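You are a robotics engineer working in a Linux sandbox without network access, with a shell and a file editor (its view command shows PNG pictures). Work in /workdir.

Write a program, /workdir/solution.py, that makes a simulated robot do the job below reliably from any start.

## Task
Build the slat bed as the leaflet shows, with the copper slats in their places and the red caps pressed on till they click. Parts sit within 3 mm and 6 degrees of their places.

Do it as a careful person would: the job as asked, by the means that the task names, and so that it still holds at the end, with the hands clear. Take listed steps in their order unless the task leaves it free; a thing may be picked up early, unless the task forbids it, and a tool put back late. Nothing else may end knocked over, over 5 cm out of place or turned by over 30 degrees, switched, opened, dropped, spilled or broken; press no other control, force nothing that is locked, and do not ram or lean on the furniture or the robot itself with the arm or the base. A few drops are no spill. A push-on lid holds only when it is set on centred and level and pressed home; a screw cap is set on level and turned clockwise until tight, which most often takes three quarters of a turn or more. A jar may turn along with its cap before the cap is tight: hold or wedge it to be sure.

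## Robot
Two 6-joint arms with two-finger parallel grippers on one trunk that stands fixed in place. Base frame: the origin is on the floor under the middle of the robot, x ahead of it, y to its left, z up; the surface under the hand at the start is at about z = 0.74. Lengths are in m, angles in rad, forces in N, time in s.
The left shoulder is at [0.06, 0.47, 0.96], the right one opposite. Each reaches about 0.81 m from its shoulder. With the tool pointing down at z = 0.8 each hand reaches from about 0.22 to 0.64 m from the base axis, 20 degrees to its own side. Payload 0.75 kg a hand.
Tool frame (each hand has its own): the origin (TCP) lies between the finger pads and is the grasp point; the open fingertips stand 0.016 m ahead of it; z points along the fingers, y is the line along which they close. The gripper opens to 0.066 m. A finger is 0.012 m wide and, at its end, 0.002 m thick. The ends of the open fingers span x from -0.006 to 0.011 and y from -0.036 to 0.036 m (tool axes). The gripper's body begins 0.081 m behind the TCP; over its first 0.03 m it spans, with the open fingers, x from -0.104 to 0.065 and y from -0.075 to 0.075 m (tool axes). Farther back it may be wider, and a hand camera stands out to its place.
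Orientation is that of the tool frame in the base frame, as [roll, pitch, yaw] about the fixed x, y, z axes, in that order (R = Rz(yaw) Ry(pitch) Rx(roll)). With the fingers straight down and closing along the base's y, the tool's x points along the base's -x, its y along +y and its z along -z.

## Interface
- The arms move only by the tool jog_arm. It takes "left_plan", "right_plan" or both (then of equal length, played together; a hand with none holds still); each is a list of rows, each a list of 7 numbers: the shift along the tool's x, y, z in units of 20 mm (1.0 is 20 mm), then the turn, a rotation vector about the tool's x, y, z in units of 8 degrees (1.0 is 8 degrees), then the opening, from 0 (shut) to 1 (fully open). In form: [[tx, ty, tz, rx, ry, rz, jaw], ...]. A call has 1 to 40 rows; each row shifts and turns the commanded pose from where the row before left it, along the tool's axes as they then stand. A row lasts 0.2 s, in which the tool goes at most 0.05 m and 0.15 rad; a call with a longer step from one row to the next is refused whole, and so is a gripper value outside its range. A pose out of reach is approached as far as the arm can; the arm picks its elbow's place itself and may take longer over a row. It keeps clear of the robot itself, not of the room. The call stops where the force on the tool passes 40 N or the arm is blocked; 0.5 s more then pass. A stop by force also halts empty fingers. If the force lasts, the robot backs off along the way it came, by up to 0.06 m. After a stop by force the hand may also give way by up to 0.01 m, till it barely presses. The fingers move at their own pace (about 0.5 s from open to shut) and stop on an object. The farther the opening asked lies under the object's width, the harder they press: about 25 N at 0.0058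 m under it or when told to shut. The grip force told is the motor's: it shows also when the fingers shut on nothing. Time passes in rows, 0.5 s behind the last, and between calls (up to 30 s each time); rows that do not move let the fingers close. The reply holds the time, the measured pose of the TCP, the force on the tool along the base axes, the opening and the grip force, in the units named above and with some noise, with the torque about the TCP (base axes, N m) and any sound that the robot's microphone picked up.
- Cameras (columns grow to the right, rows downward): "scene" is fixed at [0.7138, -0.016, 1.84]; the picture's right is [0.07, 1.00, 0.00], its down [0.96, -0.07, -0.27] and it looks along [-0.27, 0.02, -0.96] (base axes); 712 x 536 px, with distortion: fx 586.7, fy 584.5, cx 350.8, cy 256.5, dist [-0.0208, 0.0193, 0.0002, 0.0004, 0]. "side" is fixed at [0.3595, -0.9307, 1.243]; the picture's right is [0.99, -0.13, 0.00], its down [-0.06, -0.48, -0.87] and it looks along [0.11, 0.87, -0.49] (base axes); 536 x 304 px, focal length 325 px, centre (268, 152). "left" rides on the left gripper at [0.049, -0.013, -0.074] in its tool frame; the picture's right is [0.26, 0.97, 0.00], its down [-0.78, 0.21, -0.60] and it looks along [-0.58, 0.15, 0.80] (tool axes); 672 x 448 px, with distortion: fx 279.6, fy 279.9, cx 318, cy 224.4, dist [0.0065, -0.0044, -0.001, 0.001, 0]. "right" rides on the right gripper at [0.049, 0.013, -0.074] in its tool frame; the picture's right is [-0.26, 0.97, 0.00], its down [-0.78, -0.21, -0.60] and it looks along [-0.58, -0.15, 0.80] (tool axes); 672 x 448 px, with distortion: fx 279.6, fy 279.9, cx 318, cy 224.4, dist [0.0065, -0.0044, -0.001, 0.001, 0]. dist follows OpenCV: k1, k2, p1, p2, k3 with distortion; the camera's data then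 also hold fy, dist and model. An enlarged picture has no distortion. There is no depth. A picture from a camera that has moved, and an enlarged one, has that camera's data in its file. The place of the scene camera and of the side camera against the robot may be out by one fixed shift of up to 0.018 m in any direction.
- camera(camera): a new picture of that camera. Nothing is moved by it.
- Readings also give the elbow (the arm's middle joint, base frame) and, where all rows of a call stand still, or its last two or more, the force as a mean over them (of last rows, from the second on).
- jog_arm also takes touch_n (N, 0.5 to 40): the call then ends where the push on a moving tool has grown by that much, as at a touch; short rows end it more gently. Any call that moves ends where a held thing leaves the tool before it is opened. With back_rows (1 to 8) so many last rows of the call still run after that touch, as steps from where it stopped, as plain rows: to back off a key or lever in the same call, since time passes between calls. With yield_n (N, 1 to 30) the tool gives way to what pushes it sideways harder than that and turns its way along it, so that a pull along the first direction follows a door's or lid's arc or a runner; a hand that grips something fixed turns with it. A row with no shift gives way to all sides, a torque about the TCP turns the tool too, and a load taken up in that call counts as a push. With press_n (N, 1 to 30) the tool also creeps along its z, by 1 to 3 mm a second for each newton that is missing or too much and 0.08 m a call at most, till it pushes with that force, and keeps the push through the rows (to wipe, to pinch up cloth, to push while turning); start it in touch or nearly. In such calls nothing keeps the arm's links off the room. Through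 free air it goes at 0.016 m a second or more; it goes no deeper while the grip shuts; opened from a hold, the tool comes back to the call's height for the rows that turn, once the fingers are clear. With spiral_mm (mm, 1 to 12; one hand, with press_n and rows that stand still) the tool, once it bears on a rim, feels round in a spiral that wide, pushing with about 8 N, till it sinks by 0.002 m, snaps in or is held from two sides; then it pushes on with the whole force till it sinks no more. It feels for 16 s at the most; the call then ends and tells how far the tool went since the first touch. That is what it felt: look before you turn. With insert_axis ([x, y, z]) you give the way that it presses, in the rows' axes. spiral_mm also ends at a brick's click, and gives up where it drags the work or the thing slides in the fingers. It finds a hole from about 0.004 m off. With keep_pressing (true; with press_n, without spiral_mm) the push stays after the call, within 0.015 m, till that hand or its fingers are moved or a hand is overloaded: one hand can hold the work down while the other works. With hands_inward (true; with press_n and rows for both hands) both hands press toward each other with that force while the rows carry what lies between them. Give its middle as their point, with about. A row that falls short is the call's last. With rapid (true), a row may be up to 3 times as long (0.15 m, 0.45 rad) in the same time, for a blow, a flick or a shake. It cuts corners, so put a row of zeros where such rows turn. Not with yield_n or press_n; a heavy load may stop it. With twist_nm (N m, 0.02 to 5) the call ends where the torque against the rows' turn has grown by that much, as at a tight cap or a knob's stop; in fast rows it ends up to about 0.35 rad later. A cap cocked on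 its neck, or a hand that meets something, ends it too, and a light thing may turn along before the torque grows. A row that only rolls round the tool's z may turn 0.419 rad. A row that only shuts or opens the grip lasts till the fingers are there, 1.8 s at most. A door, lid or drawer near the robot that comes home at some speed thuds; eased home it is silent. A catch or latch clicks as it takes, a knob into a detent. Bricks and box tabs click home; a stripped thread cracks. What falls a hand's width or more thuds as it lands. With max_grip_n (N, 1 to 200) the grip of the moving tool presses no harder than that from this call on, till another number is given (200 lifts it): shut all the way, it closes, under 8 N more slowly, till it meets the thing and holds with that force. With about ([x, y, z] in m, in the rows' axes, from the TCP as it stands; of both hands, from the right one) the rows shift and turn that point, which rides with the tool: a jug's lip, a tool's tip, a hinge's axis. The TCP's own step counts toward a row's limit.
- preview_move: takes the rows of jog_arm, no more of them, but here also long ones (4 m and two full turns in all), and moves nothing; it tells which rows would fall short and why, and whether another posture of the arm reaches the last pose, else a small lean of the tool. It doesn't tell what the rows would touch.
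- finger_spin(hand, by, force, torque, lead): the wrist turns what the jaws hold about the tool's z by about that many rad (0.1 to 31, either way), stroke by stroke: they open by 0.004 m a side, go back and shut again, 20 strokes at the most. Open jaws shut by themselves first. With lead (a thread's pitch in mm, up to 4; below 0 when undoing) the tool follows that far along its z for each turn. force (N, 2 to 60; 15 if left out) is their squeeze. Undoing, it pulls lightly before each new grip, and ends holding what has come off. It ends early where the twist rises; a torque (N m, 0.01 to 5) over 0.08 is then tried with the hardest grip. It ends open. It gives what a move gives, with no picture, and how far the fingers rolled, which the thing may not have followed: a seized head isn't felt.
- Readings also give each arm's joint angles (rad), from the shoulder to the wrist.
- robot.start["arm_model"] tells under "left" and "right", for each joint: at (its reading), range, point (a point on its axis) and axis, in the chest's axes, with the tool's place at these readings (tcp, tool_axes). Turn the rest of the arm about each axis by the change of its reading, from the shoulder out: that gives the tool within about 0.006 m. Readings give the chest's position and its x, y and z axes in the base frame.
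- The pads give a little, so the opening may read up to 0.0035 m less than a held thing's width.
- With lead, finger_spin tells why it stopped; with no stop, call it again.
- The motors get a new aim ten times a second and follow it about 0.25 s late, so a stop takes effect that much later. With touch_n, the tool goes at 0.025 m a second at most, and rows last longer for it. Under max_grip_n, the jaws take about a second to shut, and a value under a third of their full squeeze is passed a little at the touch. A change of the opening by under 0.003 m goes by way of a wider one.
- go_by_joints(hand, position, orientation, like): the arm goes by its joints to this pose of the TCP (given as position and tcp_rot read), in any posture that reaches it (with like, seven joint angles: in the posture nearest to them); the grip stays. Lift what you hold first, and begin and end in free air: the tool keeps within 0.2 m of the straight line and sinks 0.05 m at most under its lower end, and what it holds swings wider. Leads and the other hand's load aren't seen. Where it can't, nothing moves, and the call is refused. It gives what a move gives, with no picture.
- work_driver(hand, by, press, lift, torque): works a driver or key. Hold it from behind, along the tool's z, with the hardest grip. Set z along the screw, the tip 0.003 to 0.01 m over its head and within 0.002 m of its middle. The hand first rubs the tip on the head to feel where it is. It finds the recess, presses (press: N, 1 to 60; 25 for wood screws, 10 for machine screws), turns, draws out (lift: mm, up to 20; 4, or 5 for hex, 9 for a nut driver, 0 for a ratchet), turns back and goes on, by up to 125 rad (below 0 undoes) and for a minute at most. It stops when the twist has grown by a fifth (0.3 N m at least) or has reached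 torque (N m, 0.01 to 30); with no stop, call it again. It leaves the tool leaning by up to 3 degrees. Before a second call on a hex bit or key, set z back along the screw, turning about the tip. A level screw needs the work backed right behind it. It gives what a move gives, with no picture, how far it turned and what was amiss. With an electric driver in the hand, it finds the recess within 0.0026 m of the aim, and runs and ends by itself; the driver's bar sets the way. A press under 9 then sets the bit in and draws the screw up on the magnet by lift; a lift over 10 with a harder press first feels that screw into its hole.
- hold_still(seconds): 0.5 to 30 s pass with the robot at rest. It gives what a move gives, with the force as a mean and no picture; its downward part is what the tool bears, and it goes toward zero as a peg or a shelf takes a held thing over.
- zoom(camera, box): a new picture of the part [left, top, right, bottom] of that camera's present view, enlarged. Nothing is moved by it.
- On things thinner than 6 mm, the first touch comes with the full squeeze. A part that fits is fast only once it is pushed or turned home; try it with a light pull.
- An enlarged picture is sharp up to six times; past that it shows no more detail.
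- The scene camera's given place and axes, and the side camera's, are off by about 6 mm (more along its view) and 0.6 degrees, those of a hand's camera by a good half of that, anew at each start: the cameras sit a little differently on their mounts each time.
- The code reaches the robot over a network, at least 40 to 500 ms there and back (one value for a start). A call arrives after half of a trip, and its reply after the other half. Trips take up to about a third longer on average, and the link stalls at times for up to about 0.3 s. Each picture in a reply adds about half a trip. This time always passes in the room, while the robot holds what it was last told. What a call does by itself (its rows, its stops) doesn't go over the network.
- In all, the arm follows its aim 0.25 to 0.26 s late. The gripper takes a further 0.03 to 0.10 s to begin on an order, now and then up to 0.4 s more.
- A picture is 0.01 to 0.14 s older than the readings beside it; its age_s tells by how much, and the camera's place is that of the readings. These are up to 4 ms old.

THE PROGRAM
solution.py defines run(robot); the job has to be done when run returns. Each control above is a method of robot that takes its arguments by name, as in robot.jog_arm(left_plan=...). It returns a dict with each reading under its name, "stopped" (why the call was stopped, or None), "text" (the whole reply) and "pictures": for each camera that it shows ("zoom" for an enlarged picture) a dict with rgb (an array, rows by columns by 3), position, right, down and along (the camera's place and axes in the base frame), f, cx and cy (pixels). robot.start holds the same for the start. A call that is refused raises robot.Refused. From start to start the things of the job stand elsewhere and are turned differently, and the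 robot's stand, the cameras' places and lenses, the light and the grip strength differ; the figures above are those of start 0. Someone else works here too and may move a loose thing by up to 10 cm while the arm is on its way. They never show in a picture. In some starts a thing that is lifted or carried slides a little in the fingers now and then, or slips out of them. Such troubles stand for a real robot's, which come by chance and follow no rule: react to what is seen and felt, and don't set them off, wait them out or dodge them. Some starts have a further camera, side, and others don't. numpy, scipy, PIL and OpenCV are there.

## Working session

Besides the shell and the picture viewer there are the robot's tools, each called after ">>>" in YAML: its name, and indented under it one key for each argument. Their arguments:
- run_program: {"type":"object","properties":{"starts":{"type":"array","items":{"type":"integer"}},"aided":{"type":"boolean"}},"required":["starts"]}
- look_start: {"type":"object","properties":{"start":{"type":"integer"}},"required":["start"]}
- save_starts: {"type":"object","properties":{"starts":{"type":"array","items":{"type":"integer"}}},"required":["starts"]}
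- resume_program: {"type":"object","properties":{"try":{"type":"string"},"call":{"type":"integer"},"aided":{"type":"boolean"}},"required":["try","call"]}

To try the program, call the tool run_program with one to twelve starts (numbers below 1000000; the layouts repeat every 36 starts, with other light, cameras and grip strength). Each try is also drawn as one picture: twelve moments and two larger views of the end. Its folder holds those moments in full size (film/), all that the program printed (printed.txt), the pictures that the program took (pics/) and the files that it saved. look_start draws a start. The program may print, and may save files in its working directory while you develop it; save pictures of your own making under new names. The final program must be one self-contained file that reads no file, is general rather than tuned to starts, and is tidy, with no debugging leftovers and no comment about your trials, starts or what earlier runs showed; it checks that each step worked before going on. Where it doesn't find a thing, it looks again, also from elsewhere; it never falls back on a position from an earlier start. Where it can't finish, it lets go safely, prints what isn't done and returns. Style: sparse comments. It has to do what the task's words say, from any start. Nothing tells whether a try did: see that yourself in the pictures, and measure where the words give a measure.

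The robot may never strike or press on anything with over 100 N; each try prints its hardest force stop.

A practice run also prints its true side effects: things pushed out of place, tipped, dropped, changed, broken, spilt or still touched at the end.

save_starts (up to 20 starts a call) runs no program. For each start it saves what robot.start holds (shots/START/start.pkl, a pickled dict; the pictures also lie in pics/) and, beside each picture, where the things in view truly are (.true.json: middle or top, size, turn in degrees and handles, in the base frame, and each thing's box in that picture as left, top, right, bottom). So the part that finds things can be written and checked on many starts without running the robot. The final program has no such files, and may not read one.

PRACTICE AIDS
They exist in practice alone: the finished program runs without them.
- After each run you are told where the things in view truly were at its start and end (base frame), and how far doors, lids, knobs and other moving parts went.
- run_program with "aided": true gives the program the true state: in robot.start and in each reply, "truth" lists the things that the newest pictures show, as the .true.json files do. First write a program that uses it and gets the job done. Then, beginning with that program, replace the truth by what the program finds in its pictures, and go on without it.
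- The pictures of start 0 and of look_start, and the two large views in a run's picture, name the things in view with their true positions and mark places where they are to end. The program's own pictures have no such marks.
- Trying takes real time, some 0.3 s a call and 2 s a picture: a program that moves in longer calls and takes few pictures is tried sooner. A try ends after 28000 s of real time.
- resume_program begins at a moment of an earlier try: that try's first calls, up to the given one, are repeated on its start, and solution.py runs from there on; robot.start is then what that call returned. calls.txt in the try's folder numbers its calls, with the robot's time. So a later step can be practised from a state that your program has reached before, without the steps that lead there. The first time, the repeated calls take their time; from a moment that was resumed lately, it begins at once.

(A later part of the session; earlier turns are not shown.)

```bash
cd /workdir && cat src/e_job.py | head -440
```

```text
# ---------------------------------------------------------------- the job

# seat: pose in the frame; entry: height over the seat at which the part begins to go in;
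# depth: how far it is lowered from there to see whether it does
Step = namedtuple("Step", "name kind seat entry depth")
# turn: the turn of the part, among those that leave it alike, in which the hand takes it
Leg = namedtuple("Leg", "arm turn end")


def seat(x, y, z, yaw=0.0):
    return flat(x * MM, y * MM, z * MM, yaw)


def leaflet():
    steel = [slot for slot in range(1, 11) if slot not in COPPER_SLOTS]
    slat_base = COMB_BASE + NOTCH_FLOOR
    steps = [Step("pan", PAN, seat(0, 0, FLOOR), 0, 0)]
    steps += [Step("comb", COMB, seat(0, y, COMB_BASE), (BLOCK_TOP - COMB_BASE) * MM, 0.015) for y in (COMB_Y, -COMB_Y)]
    steps += [Step(name, SLAT, seat(NOTCHES[slot - 1], 0, slat_base, np.pi / 2), (COMB_TOP - NOTCH_FLOOR) * MM, 0.012)
              for name, slots in (("copper slat", COPPER_SLOTS), ("steel slat", steel)) for slot in slots]
    steps += [Step("fence", FENCE, seat(0, y, BLOCK_TOP), (PIN_TOP - BLOCK_TOP) * MM, 0.009) for y in (PIN_Y, -PIN_Y)]
    steps += [Step("cap", CAP, seat(x, y, CAP_REST), (PIN_TOP - CAP_REST) * MM, 0.006)
              for x in (PIN_X, -PIN_X) for y in (PIN_Y, -PIN_Y)]
    return steps


ROUGH = spread((5, 5, 0.3), (0.1, 0.1, 1.5))
ROCKED = spread(1.5, (0.8, 0.5, 0.5))
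IN_HOLDER = spread((1.2, 0.5, 0.3), (0.5, 0.1, 0.25))
IN_PADS = spread((1.2, 0.25, 1.2), (0.4, 1.0, 0.25))
SLIP = spread((1.5, 0.05, 1.5), (0.1, 1.5, 0.05))
SETTLE = spread(1.5, (1.5, 0.7, 0.7))
TUMBLED = spread((5, 2, 2), (5, 1.5, 1.5))
EASY = 2.5                      # cost of a route that is neither steep nor far stretched


class Job(Cell):
    def __init__(self, robot):
        super().__init__(robot)
        self.todo = leaflet()
        self.frame = self.tray = self.rack = None
        self.edge = None
        self.tried = Counter()      # the grips used so far in the present step

    # ------------------------------------------------------------ finding things

    def add(self, name, shape, T, sigma, kind=None, parent=None):
        self.things.append(Thing(name, shape, Node(self.world, T, sigma, parent), kind))
        return self.things[-1]

    def parts(self, name):
        return [t for t in self.things if t.name.endswith(name)]

    def under(self, T):
        """The frame or trays over whose ground a pose lies."""
        return [t for t in self.things if t.kind is None and (abs((inv(t.T) @ T)[:2, 3]) < t.shape.high[:2]).all()]

    def grounded(self, T):
        """The pose set down on the floor of a tray or on the table."""
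        on_tray = any(t is not self.frame for t in self.under(T))
        return flat(T[0, 3], T[1, 3], TABLE + TRAY_FLOOR * MM * on_tray, yaw_of(T))

    def contents(self, holder):
        return [t for t in self.things if t.node.parent is holder.node]

    def places(self, thing, view):
        """Where an overview shows what may be the thing, on the table or a tray."""
        twins = [t for t in self.parts(thing.name) if t is not thing and t.T[2, 3] > TABLE - 0.01]
        old, eye = thing.T, view.node.T[:3, 3]
        for T in sorted(candidates(view, thing.name), key=lambda T: np.linalg.norm(T[:2, 3] - old[:2, 3]) > 0.15):
            ray = (raised(T, 0.012)[:3, 3] - eye) / (T[2, 3] + 0.012 - eye[2])
            if any(distance_to(*t.body, (eye + ray * (t.T[2, 3] + 0.01 - eye[2]))[None], 0.02) < 0.01 for t in twins):
                continue
            if thing.kind:
                T = self.grounded(T @ flat(0, 0, 0, yaw_of(self.tray.T) * (thing.kind is CAP)))
                body = [(thing.shape, raised(T, 0.002))]
                if not self.edge - 0.04 < T[0, 3] < self.bounds[0][1][0, 3] + 0.12 \
                        or gap(body, [self.bounds[0], self.rack.body]) <= 0 \
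                        or gap(body, [self.tray.body, self.frame.body], 0.3) >= 0.3:
                    continue
            elif any(t is not thing for t in self.under(T)):
                continue
            ahead = (self.frame.T[:3, 3] - T[:3, 3]) @ T[:3, 1] if thing is self.tray else old[:3, 0] @ T[:3, 0]
            yield T if ahead >= 0 else T @ flat(0, 0, 0, np.pi)

    def locate(self, thing, view, arm):
        """Tries the places where a thing has been and those an overview suggests, each with an enlarged picture."""
        old, parent = thing.node.local, thing.node.parent
        for T, holder in thing.homes + [(T, None) for T in self.places(thing, view)]:
            thing.node.reset(T, 2 * SETTLE if holder else ROUGH * (1, 1, 1, 1, 1, thing.kind is not CAP), holder)
            if holder is None:
                self.follow(thing, arm.camera if arm else self.scene)
            context = self.contents(thing) + [t for t in self.things if t.node is holder]
            close_up = self.shoot(arm, self.around(thing, 0.03))
            leeway = [] if thing.kind else [(thing.node, 3 * ROUGH)]
            if self.match(close_up, [thing] + context, leeway, 0.48 if thing.kind is PAN else 0.58) \
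                    or thing.kind is CAP and holder is None and self.identify(thing, [close_up], T, []):
                return True
        thing.node.reset(old, ROUGH, parent)
        return False

    def follow(self, thing, camera):
        """A place read off a picture shares that camera's error."""
        eye, at, S = camera.T[:3, 3], thing.T[:3, 3], camera.sensitivity()
        shift = S[:3] + np.cross(S[3:].T, at).T
        shift -= np.outer((at - eye) / (at - eye)[2], shift[2])
        shift -= np.outer(np.cross((0, 0, 1), at), S[5])
        G = np.eye(len(self.world.x))
        G[thing.node.slots] += np.linalg.solve(thing.node.axes(), np.vstack([shift, np.zeros((2, len(G))), S[5]]))
        self.world.cov = G @ self.world.cov @ G.T

    def overviews(self):
        """Pictures of the table: by the scene camera, then from above by each free hand."""
        for _ in range(2):
            self.park()
            yield self.shoot(), None
        for arm, side in itertools.product(self.arms, (0.08, 0.35)):
            target = np.array([self.edge + 0.2, side * arm.outward, TABLE])
            options = [q for q in arm.viewpoints(target, (0.42, 0.35), (70, 55), (0, -30, 30))
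                       if gap(arm.bodies(q), self.bounds) > 0.015]
            if options and not arm.held:
                self.travel(arm, options[0], opening=FULL_OPENING)
                yield self.shoot(arm), arm

    def find(self, *missing):
        for view, arm in self.overviews():
            missing = [thing for thing in missing if not self.locate(thing, view, arm)]
            if not missing:
                return
        raise Trouble(f"cannot find the {missing[0].name}")

    def survey(self):
        away = flat(0, 0, 0)
        for arm in self.arms:
            self.jump(arm, arm.rest)
        self.adrift = False
        self.edge = Chart(self.shoot(), 0).table_edge()
        self.frame = self.add("frame", FRAME, away, ROUGH)
        self.tray = self.add("tray", TRAY, away, ROUGH)
        self.rack = self.add("rack", RACK, away, ROUGH)
        for y in TRAY_COMBS:
            self.add("comb", COMB.shape, seat(0, y, HOLDER_FLOOR), IN_HOLDER, COMB, self.tray.node)
        for y in NOTCHES:
            self.add("slat", SLAT.shape, seat(0, y, HOLDER_FLOOR), IN_HOLDER, SLAT, self.rack.node)
        self.find(self.frame, self.tray, self.rack)
        self.bounds = [self.backdrop(self.frame.T[1, 3] - 0.34)]
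        self.tell_slats()
        self.find(*(self.add(kind.name, kind.shape, away, ROUGH, kind) for kind in (PAN, FENCE, FENCE)))
        self.close_bounds()

    def backdrop(self, y):
        return BACKDROP, flat(max(t.box()[:, 0].max() for t in self.things) + 0.04, y, TABLE)

    def close_bounds(self):
        """The first bound covers the leaflet behind the frame; beside it, parts may stand farther back."""
        sides = np.concatenate([thing.box()[:, 1] for thing in self.things])
        self.bounds[1:] = [self.backdrop(self.bounds[0][1][1, 3] - BACKDROP.high[1])]
        self.bounds += [(KERB, flat(0, y, TABLE)) for y in (sides.min() - 0.22, sides.max() + 0.22)]

    def find_caps(self):
        self.park()
        self.edge = Chart(self.shoot(), 0).table_edge()
        self.things = [t for t in self.things if t.kind is not CAP]
        self.find(*(self.add("cap", CAP.shape, flat(0, 0, 0), ROUGH, CAP) for _ in range(4)))
        self.close_bounds()

    def tell_slats(self):
        view = self.shoot(focus=self.around(self.rack))
        top = np.linspace((-0.055, 0, 0.039), (0.055, 0, 0.039), 40)

        def redness(slat):
            colour = view.colour(carry(slat.T, top))
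            return np.median(colour[:, 0] - colour[:, 2])

        for rank, slat in enumerate(sorted(self.parts("slat"), key=redness, reverse=True)):
            slat.name = "copper slat" if rank < len(COPPER_SLOTS) else "steel slat"

    def calibrate(self, arm):
        """Looks at known things from the postures in which the arm is least known."""
        supply = min((self.tray, self.rack), key=lambda t: np.linalg.norm(t.T[:3, 3] - arm.shoulder))
        middle = (self.frame.T[:3, 3] + supply.T[:3, 3]) / 2
        options = []
        for distances in ((0.24, 0.33), (0.42,), (0.5,), (0.6,)):
            if len(options) < 15:
                options += [(q, target) for target in (self.frame.T[:3, 3], middle)
                            for q in arm.viewpoints(target + (0, 0, 0.03), distances, (35, 55, 80), range(-60, 61, 30))
                            if gap(arm.bodies(q), self.bounds) > 0.015]

        def ignorance(option):
            now, arm.joints.q = arm.q, option[0]
            value = doubt(arm.tool, self.frame.node, carry(arm.T, [(0.15, 0, 0), (0, 0.15, 0), (-0.15, 0, 0)]))
            arm.joints.q = now
            return value

        prior, shots = self.world.save(), []
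        things = [self.frame, supply] + self.contents(supply) + self.parts("fence")
        for _ in range(min(6, len(options))):
            first = min(options, key=lambda o: strain(o[0]) + abs(o[0][3:]).max() / 3 + (o[1] is middle))
            q, _ = choice = max(options, key=ignorance) if shots else first
            options = [o for o in options if o is not choice]
            self.travel(arm, q)
            shots.append((arm.q, self.shoot(arm)))
            self.match(shots[-1][1], things if shots[1:] else things[:1])

        # A wrong first fit misleads all later ones, so each picture gets its turn to be the first.
        results = [self.replay(arm, prior, shots[i:] + shots[:i], things) for i in range(len(shots))]
        rating, best = max(results, key=lambda r: r[0], default=(0, prior))
        self.world.restore(best if rating > 0.55 else prior)
        arm.tool.fade(0, FLEX)
        if rating <= 0.55:
            raise Trouble(f"the {arm.side} camera does not make out the frame")

    def replay(self, arm, prior, shots, things):
        """How well pictures taken in earlier postures fit in this order, and the estimate they give."""
        now, ratings = arm.q, []
        self.world.restore(prior)
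        for arm.joints.q, view in shots:
            arm.tool.fade(0, FLEX)
            view.node.reset(pose(), JITTER, arm.camera)
            fit = self.fit_to(view, things if ratings else things[:1])
            ratings.append(self.rating(fit) - 0.002 * fit.z @ fit.z)
            if ratings[-1] > 0.5:
                fit.accept()
        arm.joints.q = now
        return np.mean(ratings), self.world.save()

    # ------------------------------------------------------------ planning

    def has_room(self, hold, opening, obstacles, room=1.5 * MM):
        hand = gripper(raised(hold.tool, hold.grip.spot.push / 2 * MM), opening)
        return lowest(hand) > TABLE + 1.5 * MM and gap(hand[1:], obstacles, 0.008) >= 0.008 \
            and gap(hand[:1], obstacles, 0.002) >= room

    def route(self, part, goal, start=None, limit=np.inf):
        """The legs that take a part to a pose: one, or two with a handover. No goal: just a handover."""
        kind, obstacles = part.kind, self.bodies(part) + self.bounds
        holder = next((arm for arm in self.arms if arm.held is part and start is None), None)
        starts, ends, verdicts = {}, {}, {}
        for arm in self.arms:
            choice = grips(kind)
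            if arm is holder:
                choice = [Grip(inv(part.T) @ arm.T, arm.grip.spot)]
                starts[arm] = [Hold(0, choice[0], part.T, arm.T, arm.q)]
                verdicts[id(starts[arm][0])] = True
            else:
                starts[arm] = [] if holder else holds(arm, kind, righted(part.T) if start is None else start, choice)
            choice = [grip for grip in choice if grip.proper or goal is not None and goal[2, 2] < 0.5]
            if goal is None:
                ends[arm] = [Hold(grip.cost, grip, None, None, arm.rest) for grip in choice]
            else:
                ends[arm] = holds(arm, kind, goal, choice)

        def free(hold, opening):
            if id(hold) not in verdicts:
                verdicts[id(hold)] = hold.tool is None or self.has_room(hold, opening, obstacles)
            return verdicts[id(hold)]

        options = [(a.cost + b.cost + 0.08 * abs(a.q - b.q).max(), arm, a, arm, b)
                   for arm in self.arms for a in starts[arm] for b in ends[arm] if a.grip is b.grip and goal is not None]
        if kind is not CAP:
            options += [(a.cost + b.cost + 2.5, arm, a, self.other(arm), b)
                        for arm in self.arms for a in starts[arm] for b in ends[self.other(arm)]]
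        tries, shunned = itertools.count(), Counter({key: count - 1 for key, count in self.tried.items()})
        options.sort(key=lambda o: o[0] + shunned[o[1], o[2].grip] + shunned[o[3], o[4].grip])
        for cost, giver, first, taker, last in options:
            if cost > limit or not (free(first, first.grip.wide) and free(last, last.grip.width + kind.slack * MM)):
                continue
            if giver is taker:
                return [Leg(giver, inv(part.T) @ first.at, last)]
            for turn in (0, 1):
                if grips_agree(first.grip, last.grip, turn) and next(tries) < 60:
                    if meeting := self.meeting(giver, first, taker, last, turn):
                        return [Leg(giver, inv(part.T) @ first.at, meeting), Leg(taker, flat(0, 0, 0, np.pi * turn), last)]
        return None

    def meeting(self, giver, first, taker, last, turn):
        """How the giver holds a part out so that the taker can reach its grip."""
        options, tilt = [], pose(R=rot_x(-first.grip.spot.roll / 2))
        for x, y, yaw in itertools.product((0.32, 0.39), (-0.08, 0, 0.08), np.radians(range(0, 360, 30))):
            pair = []
            for arm, hold, k in ((giver, first, 0), (taker, last, turn)):
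                at = flat(x, y, CRUISE + 0.01, yaw) @ tilt @ flat(0, 0, 0, np.pi * k)
                tool = at @ hold.grip.T
                q = arm.solve(tool, 0.08)
                if q is None or arm.solve(backed(tool, 0.09), 0.02) is None:
                    break
                pair.append(Hold(strain(q) + 0.1 * abs(q - hold.q).max(), hold.grip, at, tool, q))
            else:
                options.append(pair)
        for a, b in sorted(options, key=lambda pair: pair[0].cost + pair[1].cost)[:6]:
            apart = gap(giver.bodies(a.q, a.grip.wide, False), taker.bodies(b.q, 0.03, False), 0.015)
            if a.cost + b.cost < 2 and apart >= 0.015:
                return a
        return None

    def free_spots(self, keep_clear=()):
        """Places on the table or the trays where a cap can stand with room for the fingers."""
        ring = np.array(circle(0, 0, 0.003, 0.028, 12) + circle(0, 0, 0.003, 0.014, 6) + [(0, 0, 0.003)])
        outer = np.array(circle(0, 0, 0.03, 0.04, 16))
        span = np.vstack([self.tray.box(), self.rack.box()])
        bodies = self.bodies() + self.bounds + list(keep_clear)
        for x in np.arange(self.edge + 0.03, span[:, 0].max(), 0.02):
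            for y in np.arange(span[:, 1].min(), span[:, 1].max(), 0.02):
                T = self.grounded(flat(x, y, TABLE))
                points = carry(T, np.vstack([ring, outer]))
                if all(distance_to(*body, points, 0.002) >= 0.002 for body in bodies):
                    yield T

    # ------------------------------------------------------------ taking and putting

    def neighbours(self, part):
        holder = next((t for t in self.things if t.node is part.node.parent), None)
        if holder is None:
            return []
        near = [t for t in self.contents(holder) if t is not part and gap([t.body], [part.body], 0.04) < 0.04]
        return [holder] + near

    def poise(self, arm, thing, grip):
        """Looks at a thing from above the grip."""
        self.travel(arm, arm.need(arm.lookout(thing.T @ grip)), opening=FULL_OPENING)
        giver = self.other(arm)
        if giver.held is thing:
            node, sigma = giver.pads, SLIP
        else:
            upright = abs(thing.T[2, :3])
            shift = (1, 0.5, 0.2) if thing.node.parent else 1.5 - 1.3 * upright
            node, sigma = thing.node, spread(shift, 0.1 + 0.2 * upright)
        node.loosen(sigma)
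        if not self.match(self.shoot(arm), [thing] + self.neighbours(thing), [(node, 4 * sigma)]):
            raise Trouble(f"the {thing.name} is not where it was")

    def grasp(self, arm, thing, turn, grip):
        tool, spot, up = thing.T @ turn @ grip.T, grip.spot, rot_x(grip.spot.roll)[:, 2]
        depth = ((thing.shape.box @ up).max() - spot.tip * MM + 0.005) / -(grip.T[:3, 2] @ up)
        self.move(arm, arm.line(backed(tool, depth), raised(tool, -spot.push * MM)), grip.wide)
        if max(arm.miss(tool, [PAD])) > 5 * MM:
            raise Trouble(f"the fingers do not get down to the {thing.name}")
        self.move(arm, [], 0)
        if not max(0.8 * MM, grip.width - 3.5 * MM) < arm.opening < grip.width + 2.5 * MM:
            raise Trouble(f"the fingers missed the {thing.name}")

    def take(self, arm, part, turn, grip):
        giver = self.other(arm)
        self.poise(arm, part, turn @ grip.T)
        if giver.held is not part:
            part.homes = [(part.node.local, part.node.parent)]
        self.grasp(arm, part, turn, grip)
        slide = untwist(inv(part.T @ turn @ grip.T) @ arm.T) * (1, 0, 1, 0, 1, 0)
        arm.pads.reset(pose(PAD), IN_PADS if grip.proper else 2 * IN_PADS, arm.tool)
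        part.node.reset(inv(grip.T @ twist(slide) @ pose(PAD)), spread(0, 0), arm.pads)
        arm.held, arm.grip, part.clicked = part, grip, False
        if giver.held is part:
            giver.held = None
            self.move(giver, [], giver.grip.wide)
            self.move(giver, giver.line(backed(giver.T, 0.08)))

    def fetch(self, part, legs):
        """Takes a part and hands it on if need be. Returns the hand that then has it."""
        self.part = part
        self.tried.update((leg.arm, leg.end.grip) for leg in legs)
        for arm, turn, end in legs:
            if arm.held is not part:
                self.take(arm, part, turn, end.grip)
            if arm is not legs[-1].arm:
                self.travel(arm, end.q)
        return arm

    def release(self, arm, holder=None):
        part, arm.held = arm.held, None
        part.node.reset(part.T if holder is None else inv(holder.T) @ part.T, SETTLE, holder)
        self.move(arm, [], arm.grip.width + part.kind.slack * MM)

    def watch(self, watcher, part, normal, elevations=(18, 28, 40)):
        """Posts a free hand where its camera has a good view of one side of a part."""
        worker = self.other(watcher)
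        busy, marks = worker.bodies(), carry(part.T, part.shape.skin[::max(1, len(part.shape.skin) // 40)])
        target, solid = marks.mean(0), worker.bodies(loaded=False) + self.bodies(part)

        def merit(q):
            own = watcher.bodies(q, FULL_OPENING)
            camera = own[0][1] @ watcher.camera.local
            local, sight = carry(inv(camera), marks), target - camera[:3, 3]
            seen = (abs(local[:, :2]) < local[:, 2:] * (1.0, 0.7)).all(1) & ~hidden(camera[:3, 3], marks, solid + own[:1])
            distance = np.linalg.norm(sight)
            return seen.mean() * (0.3 + abs(sight @ normal) / distance) / np.sqrt(distance)

        options = watcher.viewpoints(target, (0.27, 0.35, 0.45), elevations, (-75, -50, -25, 0, 25, 50))
        ranked = sorted([(merit(q) - 0.3 * strain(q), q) for q in options] + [(1.35 * merit(watcher.q), None)],
                        key=lambda o: -o[0])
        for _, q in ranked:
            if q is None:
                return self.move(watcher, [], FULL_OPENING) if watcher.asked < FULL_OPENING else None
            if gap(watcher.bodies(q, FULL_OPENING), busy + self.bounds, 0.04) >= 0.04 \
                    and not self.crowded(watcher, watcher.swing(watcher.q, q)):
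                return self.travel(watcher, q, opening=FULL_OPENING)

    def inspect(self, arm, part):
        """Measures a part against the frame, with as many cameras as it takes."""
        context = [self.frame] + [t for t in self.contents(self.frame) if t.kind in (COMB, FENCE) and t is not part]
        focus, seen = self.around(part, 0.045 if part.kind is CAP else 0.025), 0
        node, sigma = (arm.pads, SLIP) if arm.held else (part.node, SETTLE)
        node.loosen(sigma)
        for camera, box in ((self.other(arm), focus), (arm, None), (None, focus)):
            seen += self.match(self.shoot(camera, box), [part] + context, [(node, 2.5 * sigma), (node, 6 * sigma)])
            if seen > 1 and doubt(part.node, self.frame.node, part.box()) < 0.45 * MM:
                break
        if not seen:
            raise Trouble(f"lost sight of the {part.name}")

    def offsets(self, part, goal):
        """How far the lower corners of a part lie from a pose in the frame: along, across and over it."""
        ends = part.shape.box[::2] * (part.kind is not CAP, part.kind is PAN, 0)
        return carry(inv(goal) @ inv(self.frame.T) @ part.T, ends) - ends

    def sits(self, part, step):
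        return all(arm.held is not part for arm in self.arms) and any(
            abs(self.offsets(part, step.seat @ flat(0, 0, 0, yaw))).max() < 2.5 * MM for yaw in (0, np.pi))

    def insert(self, arm, step, goal):
        """Lowers the held part into its seat; where it catches, lifts it and aims off by what it missed."""
        part, aim = arm.held, np.zeros(6)

        def tool_at(height):
            return self.frame.T @ raised(goal @ twist(aim), height) @ inv(part.T) @ arm.T

        hover, engaged = step.entry + 0.014, max(0, step.entry - step.depth)
        over = tool_at(max(hover, CRUISE - (self.frame.T @ goal)[2, 3]))
        self.travel(arm, arm.need(arm.drawn_in(over)), [tool_at(hover)])
        self.watch(self.other(arm), part, part.T[:3, 1])
        part.homes.append((goal, self.frame.node))
        for _ in range(8):
            self.inspect(arm, part)
            self.move(arm, arm.line(tool_at(step.entry + 0.004), tool_at(engaged)))
            self.inspect(arm, part)
            offsets, miss = self.offsets(part, goal), untwist(inv(self.frame.T @ goal) @ part.T)
            if offsets[:, 2].max() < engaged + max(0.002, step.depth / 2) \
                    and abs(offsets[:, :2]).max() < (3 if step.entry else 1.6) * MM:
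                home = raised(arm.T, -offsets[:, 2].mean() - 1.5 * MM)
```

```bash
cd /workdir && cat src/e_job.py | sed -n 441,800p
```

```text
                if step.entry:
                    self.move(arm, arm.line(home))
                if arm.miss(home, [PAD])[1] < 6 * MM or step.kind is CAP:
                    return self.release(arm, self.frame.node)
            miss[0] -= np.clip(miss[4] / np.radians(2), -1, 1) * MM
            aim = np.clip(aim - miss * (0.6, 0.6, 0, 0, 0, 0.5), -spread(4, 1), spread(4, 1))
            self.move(arm, arm.line(raised(arm.T, 0.01), tool_at(hover)))
        raise Trouble(f"the {part.name} does not go in")

    def set_down(self, arm, T):
        part = arm.held
        tool = T @ inv(part.T) @ arm.T
        over = arm.drawn_in(raised(tool, CRUISE - T[2, 3]))
        self.travel(arm, arm.need(over), [raised(tool, 0.01), raised(tool, -2 * MM)])
        if arm.miss(tool, [PAD])[1] > 7 * MM:
            raise Trouble(f"the {part.name} does not get down to the table")
        self.release(arm)
        part.node.reset(self.grounded(part.T) if T[2, 2] > 0.5 else T, ROUGH / 2)

    def stand_up(self, slat):
        """Pinches the end of a slat that leans on its neighbour, which brings it upright over its foot."""
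        foot = flat(*slat.T[:3, 3], yaw_of(slat.T))
        aside = 0.01 * (slat.T[:3, 2] @ foot[:3, 1]) * foot[:3, 1]
        play, obstacles = 2 * np.linalg.norm(aside), self.bodies() + self.bounds
        options = [(hold.cost - room / MM, arm, hold) for arm in self.arms
                   for hold in holds(arm, SLAT_END, pose(aside) @ foot, grips(SLAT_END))
                   for room in (1.5 * MM, 0, -1.5 * MM) if self.has_room(hold, hold.grip.wide + play, obstacles, room)]
        if not options:
            raise Trouble("a fallen slat is out of reach")
        _, arm, hold = min(options, key=lambda o: o[0])
        grip = inv(slat.T) @ hold.tool
        self.poise(arm, slat, grip)
        tool = slat.T @ grip
        self.move(arm, arm.line(backed(tool, 0.045), tool), hold.grip.wide + play)
        for share in (0.5, 1):
            self.move(arm, arm.line(pose(-share * aside) @ tool), hold.grip.wide + (1 - share) * play)
        self.move(arm, [], 0)
        self.move(arm, [], hold.grip.wide)
        slat.node.reset(foot, SETTLE)
        self.part = slat
        self.recover()

    def move_cap(self, cap, spots):
        """Stands a cap on one of the spots, or else lays it there, at best so that a hand can stand it up next."""
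        lying = [(T, T @ flat(0, 0, 0, yaw) @ ON_SIDE) for T in spots[::3] for yaw in np.radians(range(0, 360, 30))]
        handy = (side for T, side in lying if cap.T[2, 2] > -0.8 and self.route(cap, T, side))
        for T in itertools.chain(spots, handy, (side for _, side in lying)):
            if legs := self.route(cap, T):
                return self.set_down(self.fetch(cap, legs), legs[0].end.at)
        raise Trouble("no place to stand a cap")

    def fallen(self, cap):
        return next((not arm.grip.proper for arm in self.arms if arm.held is cap), cap.T[2, 2] < 0.8)

    def stand_cap(self, cap):
        self.part, handy = cap, flat(0.42, np.copysign(0.28, cap.T[1, 3]), TABLE)
        for _ in range(4):
            self.recover()
            if not self.fallen(cap):
                return
            self.move_cap(cap, sorted(self.free_spots(), key=nearness(handy))[:120:3])
        raise Trouble("a cap does not stand up")

    def relay(self, caps, goal):
        """Stands one of the caps on the table, or on a free pin, from where a hand can take it to the goal."""
        def remoteness(spot):
            return max(np.linalg.norm(arm.shoulder - spot[0][:3, 3]) for arm in self.arms) + 0.06 * bool(spot[1])

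        spots = sorted(((T, None) for T in self.free_spots()), key=remoteness)[:30]
        spots += [(self.frame.T @ step.seat, step) for step in self.todo[1:]
                  if not any(self.sits(cap, step) for cap in self.parts("cap"))]
        for cap, (T, step) in itertools.product(caps, sorted(spots, key=remoteness)):
            if self.route(cap, goal, T, EASY) and (legs := self.route(cap, T)):
                arm, at = self.fetch(cap, legs), legs[0].end.at
                self.insert(arm, step, inv(self.frame.T) @ at) if step else self.set_down(arm, at)
                return True
        return False

    def thumb(self, cap, top):
        """An arm and a pose in which its shut fingertips rest on a cap's top."""
        options = []
        for arm, heading, lean in itertools.product(self.arms, range(0, 360, 20), (0, 10, 20, 30, 40, 48)):
            R = pointing(np.radians(heading), np.radians(lean))
            tool = pose(top - R @ (0.009 if lean else 0.0035, 0, 0.0165), R)
            q = arm.solve(tool, 0.03)
            if q is not None and arm.solve(arm.lookout(tool)) is not None:
                options.append((strain(q) + (lean / 30) ** 2 + 0.3 * abs(q - arm.q).max(), arm, tool))
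        for _, arm, tool in sorted(options, key=lambda o: o[0]):
            if gap(gripper(raised(tool, 0.003), 0), self.bodies(cap) + self.bounds, 0.005) >= 0.005:
                return arm, tool
        raise Trouble("a cap is out of reach")

    def press(self, cap, step):
        """Pushes a cap down with the shut fingertips, harder and harder until it has clicked."""
        arm, tool = self.thumb(cap, carry(self.frame.T @ step.seat, (0, 0, (CAP_TOP - 0.5) * MM)))
        self.travel(arm, arm.need(arm.lookout(tool)), opening=0)
        self.move(arm, arm.line(raised(tool, 0.015), tool))
        easy, drift = arm.aim, np.zeros(3)
        for force in (8, 14, 19, 23, 27, 31):
            J = joint_axes(arm.q, pose(-links(arm.q)[2][:3, 3]))
            drift = drift + 0.7 * (arm.T - tool)[:3, 3] * (1, 1, 0)
            aim = easy - GIVE * J[2] * force - np.linalg.solve(J, np.r_[drift, 0, 0, 0])
            self.send({arm: list(np.linspace(arm.aim, aim, 4)[1:])})
            if cap.clicked and force > 15 or arm.miss(tool, [PAD])[0] > 0.008:
                break
        self.send({arm: list(np.linspace(arm.aim, easy, 4)[1:])})
        self.move(arm, arm.line(raised(tool, 0.02), arm.lookout(tool)))
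        self.move(arm, [], FULL_OPENING)
        return arm

    def fasten(self, cap, step):
        self.part = cap
        for _ in range(3):
            arm = self.press(cap, step)
            cap.node.loosen(spread((0.5, 0.5, 2), (1, 1, 0)))
            self.verify(arm, cap, step)
            if cap.clicked:
                return
        if self.offsets(cap, step.seat)[0, 2] > -0.7 * MM:
            raise Trouble("a cap does not click")

    def verify(self, arm, part, step):
        self.inspect(arm, part)
        if not self.sits(part, step):
            raise Trouble(f"the {part.name} does not sit right")

    def choose(self, step):
        """A loose part for a step and its route. If none has a good one, a part is first passed on."""
        def best(limit=np.inf):
            loose = [arm.held for arm in self.arms if arm.held] or [
                t for t in self.parts(step.name) if t.seat is None and not (t.kind is CAP and t.clicked)]
            loose.sort(key=lambda t: (t is not self.part, nearness(goal)(t.T)))
            return loose, next(((t, legs) for t in loose if (legs := self.route(t, goal, limit=limit))), None)

        for cap in filter(self.fallen, self.parts("cap") if step.kind is CAP else []):
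            self.stand_cap(cap)
        goal = self.frame.T @ step.seat
        loose, choice = best(EASY if step.kind is CAP else np.inf if self.part else 2 * MAKESHIFT)
        if choice is None:
            if step.kind is CAP:
                self.relay(loose, goal)
            elif legs := self.route(loose[0], None):
                self.fetch(loose[0], legs)
            elif leaning := [slat for slat in self.parts("slat") if 0.3 < slat.T[2, 2] < 0.97]:
                self.stand_up(leaning[0])
            _, choice = best()
        if choice is None:
            raise Trouble(f"no way to take a {step.name} to its place")
        return choice

    def fit(self, step):
        part = next((t for t in self.parts(step.name) if t.seat is None and self.sits(t, step)), None)
        if part is None:
            part, legs = self.choose(step)
            goal = inv(self.frame.T) @ legs[-1].end.at
            arm = self.fetch(part, legs)
            self.insert(arm, step, goal)
            self.move(arm, self.rise(arm))
            self.move(arm, [], FULL_OPENING)
            self.verify(arm, part, step)
        if step.kind is CAP:
            self.fasten(part, step)
        part.seat, self.part = step.seat, None

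    # ------------------------------------------------------------ the frame

    def reach_cost(self, centres, yaws, reach):
        """How awkward the remaining steps are with the frame at each of these places."""
        lengthwise = np.c_[np.cos(yaws), np.sin(yaws)]
        crosswise = lengthwise[:, ::-1] * (-1, 1)
        total = 0
        for step in self.todo:
            supply = np.mean([t.T[:3, 3] for t in self.parts(step.name) if t.seat is None], axis=0)
            home = min(self.arms, key=lambda a: np.linalg.norm(a.shoulder - supply))
            spot = centres + step.seat[0, 3] * lengthwise + step.seat[1, 3] * crosswise
            axis = crosswise if step.kind is SLAT else lengthwise
            costs = []
            for arm in self.arms:
                way = spot - arm.shoulder[:2]
                distance = np.linalg.norm(way, axis=1)
                along = distance if step.kind is CAP else abs((way * axis).sum(1))
                spare = reach ** 2 - distance ** 2 + along ** 2
                gain = {"cap": 0.1, "pan": 0.125}.get(step.name, 0.16)
                stretch = np.maximum(0, along - np.sqrt(np.maximum(spare, 0))) / gain
                costs.append(np.where((spare < 0) | (stretch > 1), 30 + 100 * distance, stretch ** 2)
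                             + 0.35 * (arm is not home))
            total = total + np.minimum(*costs)
        return total

    def frame_goal(self):
        """The place for the frame that best trades reach against the way there."""
        here = self.frame.T
        moves = corners(np.arange(-0.2, 0.021, 0.01), np.arange(-0.08, 0.081, 0.01), np.radians(range(-30, 31, 10)))
        moves[abs(moves) < 1e-9] = 0
        centres, yaws = here[:2, 3] + moves[:, :2], yaw_of(here) + moves[:, 2]
        fixed = [t for t in self.things if t.kind is not CAP and self.frame.node not in t.node.lineage()]
        points = np.vstack([carry(t.T, t.shape.skin[::3])[:, :2] for t in fixed])
        points = points[np.linalg.norm(points - here[:2, 3], axis=1) < 0.4]

        def room(move):
            local = (points - here[:2, 3] - move[:2]) @ rot_z(yaw_of(here) + move[2])[:2, :2]
            return (abs(local) - FRAME.high[:2]).max(1).min()

        near_side = centres[:, 0] - np.c_[abs(np.cos(yaws)), abs(np.sin(yaws))] @ FRAME.high[:2]
        cost = self.reach_cost(centres, yaws, 0.585) + 1.5 * moves.any(1) + 10 * np.linalg.norm(moves[:, :2], axis=1) \
            + 5 * abs(moves[:, 2]) + 30 * np.maximum(0, self.edge - near_side) + 100 * (centres[:, 0] < self.edge + 0.06)
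        needed = min(0.015, room(np.zeros(3)) - 2 * MM)
        best = next(i for i in np.argsort(cost) if all(room(moves[i] * share) >= needed for share in (1, 0.66, 0.33)))
        return flat(*centres[best], TABLE, yaws[best]) if moves[best].any() else None

    def sliding_grips(self, goal):
        """Grips on the frame's walls, for both hands if they can, that pull it straight to the goal."""
        here, obstacles = self.frame.T, self.bodies(self.frame, *self.contents(self.frame)) + self.bounds
        pull = (goal - here)[:3, 3] + (-1e-3, 0, 0)
        pull /= np.linalg.norm(pull)
        options = {arm: [] for arm in self.arms}
        for arm, (kind, yaw) in itertools.product(self.arms, ((LONG_WALL, 0), (END_WALL, np.pi / 2))):
            for hold in holds(arm, kind, here @ flat(0, 0, 0, yaw), grips(kind)):
                last = goal @ inv(here) @ hold.tool
                q = arm.solve(last, 0.06)
                above = arm.solve(arm.lookout(hold.tool))
                if q is not None and above is not None and hold.tool[:3, 3] @ pull > here[:3, 3] @ pull - 0.05 \
                        and self.has_room(hold, hold.grip.wide, self.bodies() + self.bounds) \
                        and gap(gripper(last, 0.03), obstacles, 0.008) >= 0.008:
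                    lever = hold.tool[:3, 3] - here[:3, 3]
                    options[arm].append((0.5 * (hold.cost + strain(q)) - 5 * lever @ pull, np.cross(pull, lever)[2],
                                         arm, hold, (above, hold.q, q)))
        teams = [(a[0] + b[0] + ((a[1] + b[1]) / 0.07) ** 2 + (0.15 / (abs(a[1] - b[1]) + 0.02)) ** 2, (a, b))
                 for a, b in itertools.product(*options.values())]
        teams += [(a[0] + (a[1] / 0.03) ** 2 + 12, (a,)) for arm in self.arms for a in options[arm]]
        for _, team in sorted(teams, key=lambda t: t[0]):
            if len(team) == 1 or all(gap(self.arms[0].bodies(a, 0.04), self.arms[1].bodies(b, 0.04)) >= 0.02
                                     for a, b in itertools.product(team[0][-1], team[1][-1])):
                return [(arm, inv(here) @ hold.at, hold.grip) for _, _, arm, hold, _ in team]
        raise Trouble("the frame is out of reach")

    def slide(self, goal):
        team = self.sliding_grips(goal)
        hands, goal = [arm for arm, *_ in team], inv(self.frame.T) @ goal
        for arm, turn, grip in team:
            self.poise(arm, self.frame, turn @ grip.T)
            arm.busy = True
        for arm, turn, grip in team:
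            self.grasp(arm, self.frame, turn, grip)
        goal, targets = self.frame.T @ goal, {arm: arm.T for arm in hands}
        for _ in range(14):
            here = self.frame.T
            left = untwist(inv(here) @ goal)
            size = max(np.linalg.norm(left[:3]), abs(left[5]) * 0.2)
            if size < 0.006 or any(arm.miss(targets[arm], [PAD])[0] > 0.035 for arm in hands):
                break
            shift = here @ twist(left * min(1, 0.025 / size)) @ inv(here)
            before = np.mean([arm.T[:3, 3] for arm in hands], axis=0)
            self.send({arm: arm.lead([arm.need(between(targets[arm], shift @ targets[arm], share)) for share in eased(5)])
                       for arm in hands})
            targets = {arm: shift @ T for arm, T in targets.items()}
            moved = np.mean([arm.T[:3, 3] for arm in hands], axis=0) - before
            self.frame.node.reset(flat(*(here[:2, 3] + moved[:2]), TABLE, yaw_of(here)), ROUGH)
            self.follow(self.frame, self.scene)
            if not self.match(self.shoot(focus=self.around(self.frame)), [self.frame]):
                break
        self.send({arm: list(np.linspace(arm.aim, arm.q - trail(arm.q).mean(0), 4)[1:]) for arm in hands})
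        for arm, _, grip in team:
            self.move(arm, [], grip.wide)
        for arm in hands:
            self.move(arm, self.rise(arm))
            arm.busy = False
        self.frame.node.loosen(ROCKED)
        for camera in [None] + hands:
            self.match(self.shoot(camera, None if camera else self.around(self.frame)), [self.frame])

    def place_frame(self):
        """Slides the frame to where every place in it can be reached, if it is not there."""
        for _ in range(3):
            goal = self.frame_goal()
            if goal is None:
                return
            swept = [(SWEEP, between(self.frame.T, goal, share)) for share in (0, 0.5, 1, 1.1)]
            for cap in self.parts("cap"):
                if cap.seat is None and gap([cap.body], swept) < 0.02:
                    self.move_cap(cap, sorted(self.free_spots(swept), key=nearness(cap.T))[:40])
            self.slide(goal)

    # ------------------------------------------------------------ the whole

    def hunt(self, part):
        """Makes sure of a part that may have fallen: where it was last, then back along the way it came."""
        guesses = [(part.node.local, part.node.parent)] + part.homes
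        if part.kind is CAP:
            part.node.reset(min(self.places(part, self.shoot()), key=nearness(part.T), default=part.T), ROUGH)
        last, (home, holder) = part.T, (part.homes or guesses)[0]
        way = ((holder.T @ home if holder else home) - last)[:3, 3] * (1, 1, 0)
        for share in np.linspace(0, 1, 1 + round(np.linalg.norm(way) / 0.05))[:5]:
            spot = pose(share * way) @ last
            part.node.reset(spot, ROUGH)
            focus = self.around(part, 0.06)
            views = [self.shoot(focus=focus)]
            for arm in sorted(self.arms, key=lambda a: np.linalg.norm(a.shoulder - spot[:3, 3])):
                self.watch(arm, part, np.eye(3)[2], (40, 55, 70))
            views += [self.shoot(arm, focus) for arm in self.arms]
            views = [view for view in views if (abs(view.pixel(spot[:3, 3]) / view.size - 0.5) < 0.45).all()]
            if views and self.identify(part, views, spot, guesses):
                return True
            self.park()
        part.node.reset(last, ROUGH)
        return False

    def identify(self, part, views, last, guesses):
        """Fits the guesses, and what a search adds to them, to all views, and keeps the best."""
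        guesses = [(T, SETTLE if holder else TUMBLED, holder) for T, holder in guesses]
        part.node.reset(flat(0, 0, 0), ROUGH)
        near = [t for t in self.things if distance_to(*t.body, last[None, :3, 3], 0.1) < 0.1]
        for view in views if near else []:
            self.match(view, sorted(near, key=lambda t: t.kind is not None)[:6])
        if part.kind is CAP:
            spot = min((T for view in views for T in self.places(part, view)), key=nearness(last), default=last)
            guesses = [guess for guess in guesses if guess[2]]
            guesses += [(T, spread((4, 4, 1), 0.1), None) for T in (spot, spot @ ON_HEAD)]
            guesses += [(spot @ flat(0, 0, 0, yaw) @ ON_SIDE, spread((1, 4, 4), (8, 0.1, 0)), None)
                        for yaw in np.radians(range(0, 360, 24))]
        else:
            for view in views:
                view.explain(self.bodies() + (view.arms or self.arm_bodies()))
            guesses += [(T, TUMBLED, None) for T in tumbles(part.shape, last, views)]
        before, results = self.world.save(), []
        for T, sigma, holder in guesses:
            self.world.restore(before)
            part.node.reset(T, sigma, holder)
            for view in views:
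                self.match(view, [part], least=0.3)
            fits = [self.fit_to(view, [part]) for view in views]
            rating = np.average([self.rating(fit) for fit in fits], weights=[fit.count[part] + 1 for fit in fits])
            rating += 0.03 * bool(holder) + 0.03 * (part.T[2, 2] > 0.99)
            if not holder and overlap(part.body, self.bodies(part)) > 0.1:
                rating = 0
            results.append((rating, T, holder, self.world.save()))
        rating, part.node.nominal, part.node.parent, best = max(results, key=lambda r: r[0])
        self.world.restore(best)
        return rating > part.shape.usual - 0.12

    def recover(self):
        """Frees the hands after a step went wrong, and makes sure of the frame and the part in question."""
        for arm in self.arms:
            arm.busy = False
            if arm.lost:
                arm.held.node.reset(self.grounded(arm.held.T), ROUGH)
                arm.held = None
        for arm in self.arms:
            if not arm.held and arm.asked < FULL_OPENING:
                self.move(arm, [], min(FULL_OPENING, max(arm.asked, arm.opening + 0.007)))
        self.park()
        part = None if any(arm.held for arm in self.arms) else self.part
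        holders = [node for _, node in part.homes] + [part.node.parent] if part else []
        for thing in [self.frame] + [t for t in (self.tray, self.rack) if t.node in holders]:
            if not self.match(self.shoot(focus=self.around(thing)), [thing] + self.contents(thing), [(thing.node, ROUGH)]):
                self.find(thing)
        if part and not self.hunt(part):
            self.find(part)
        self.close_bounds()
```

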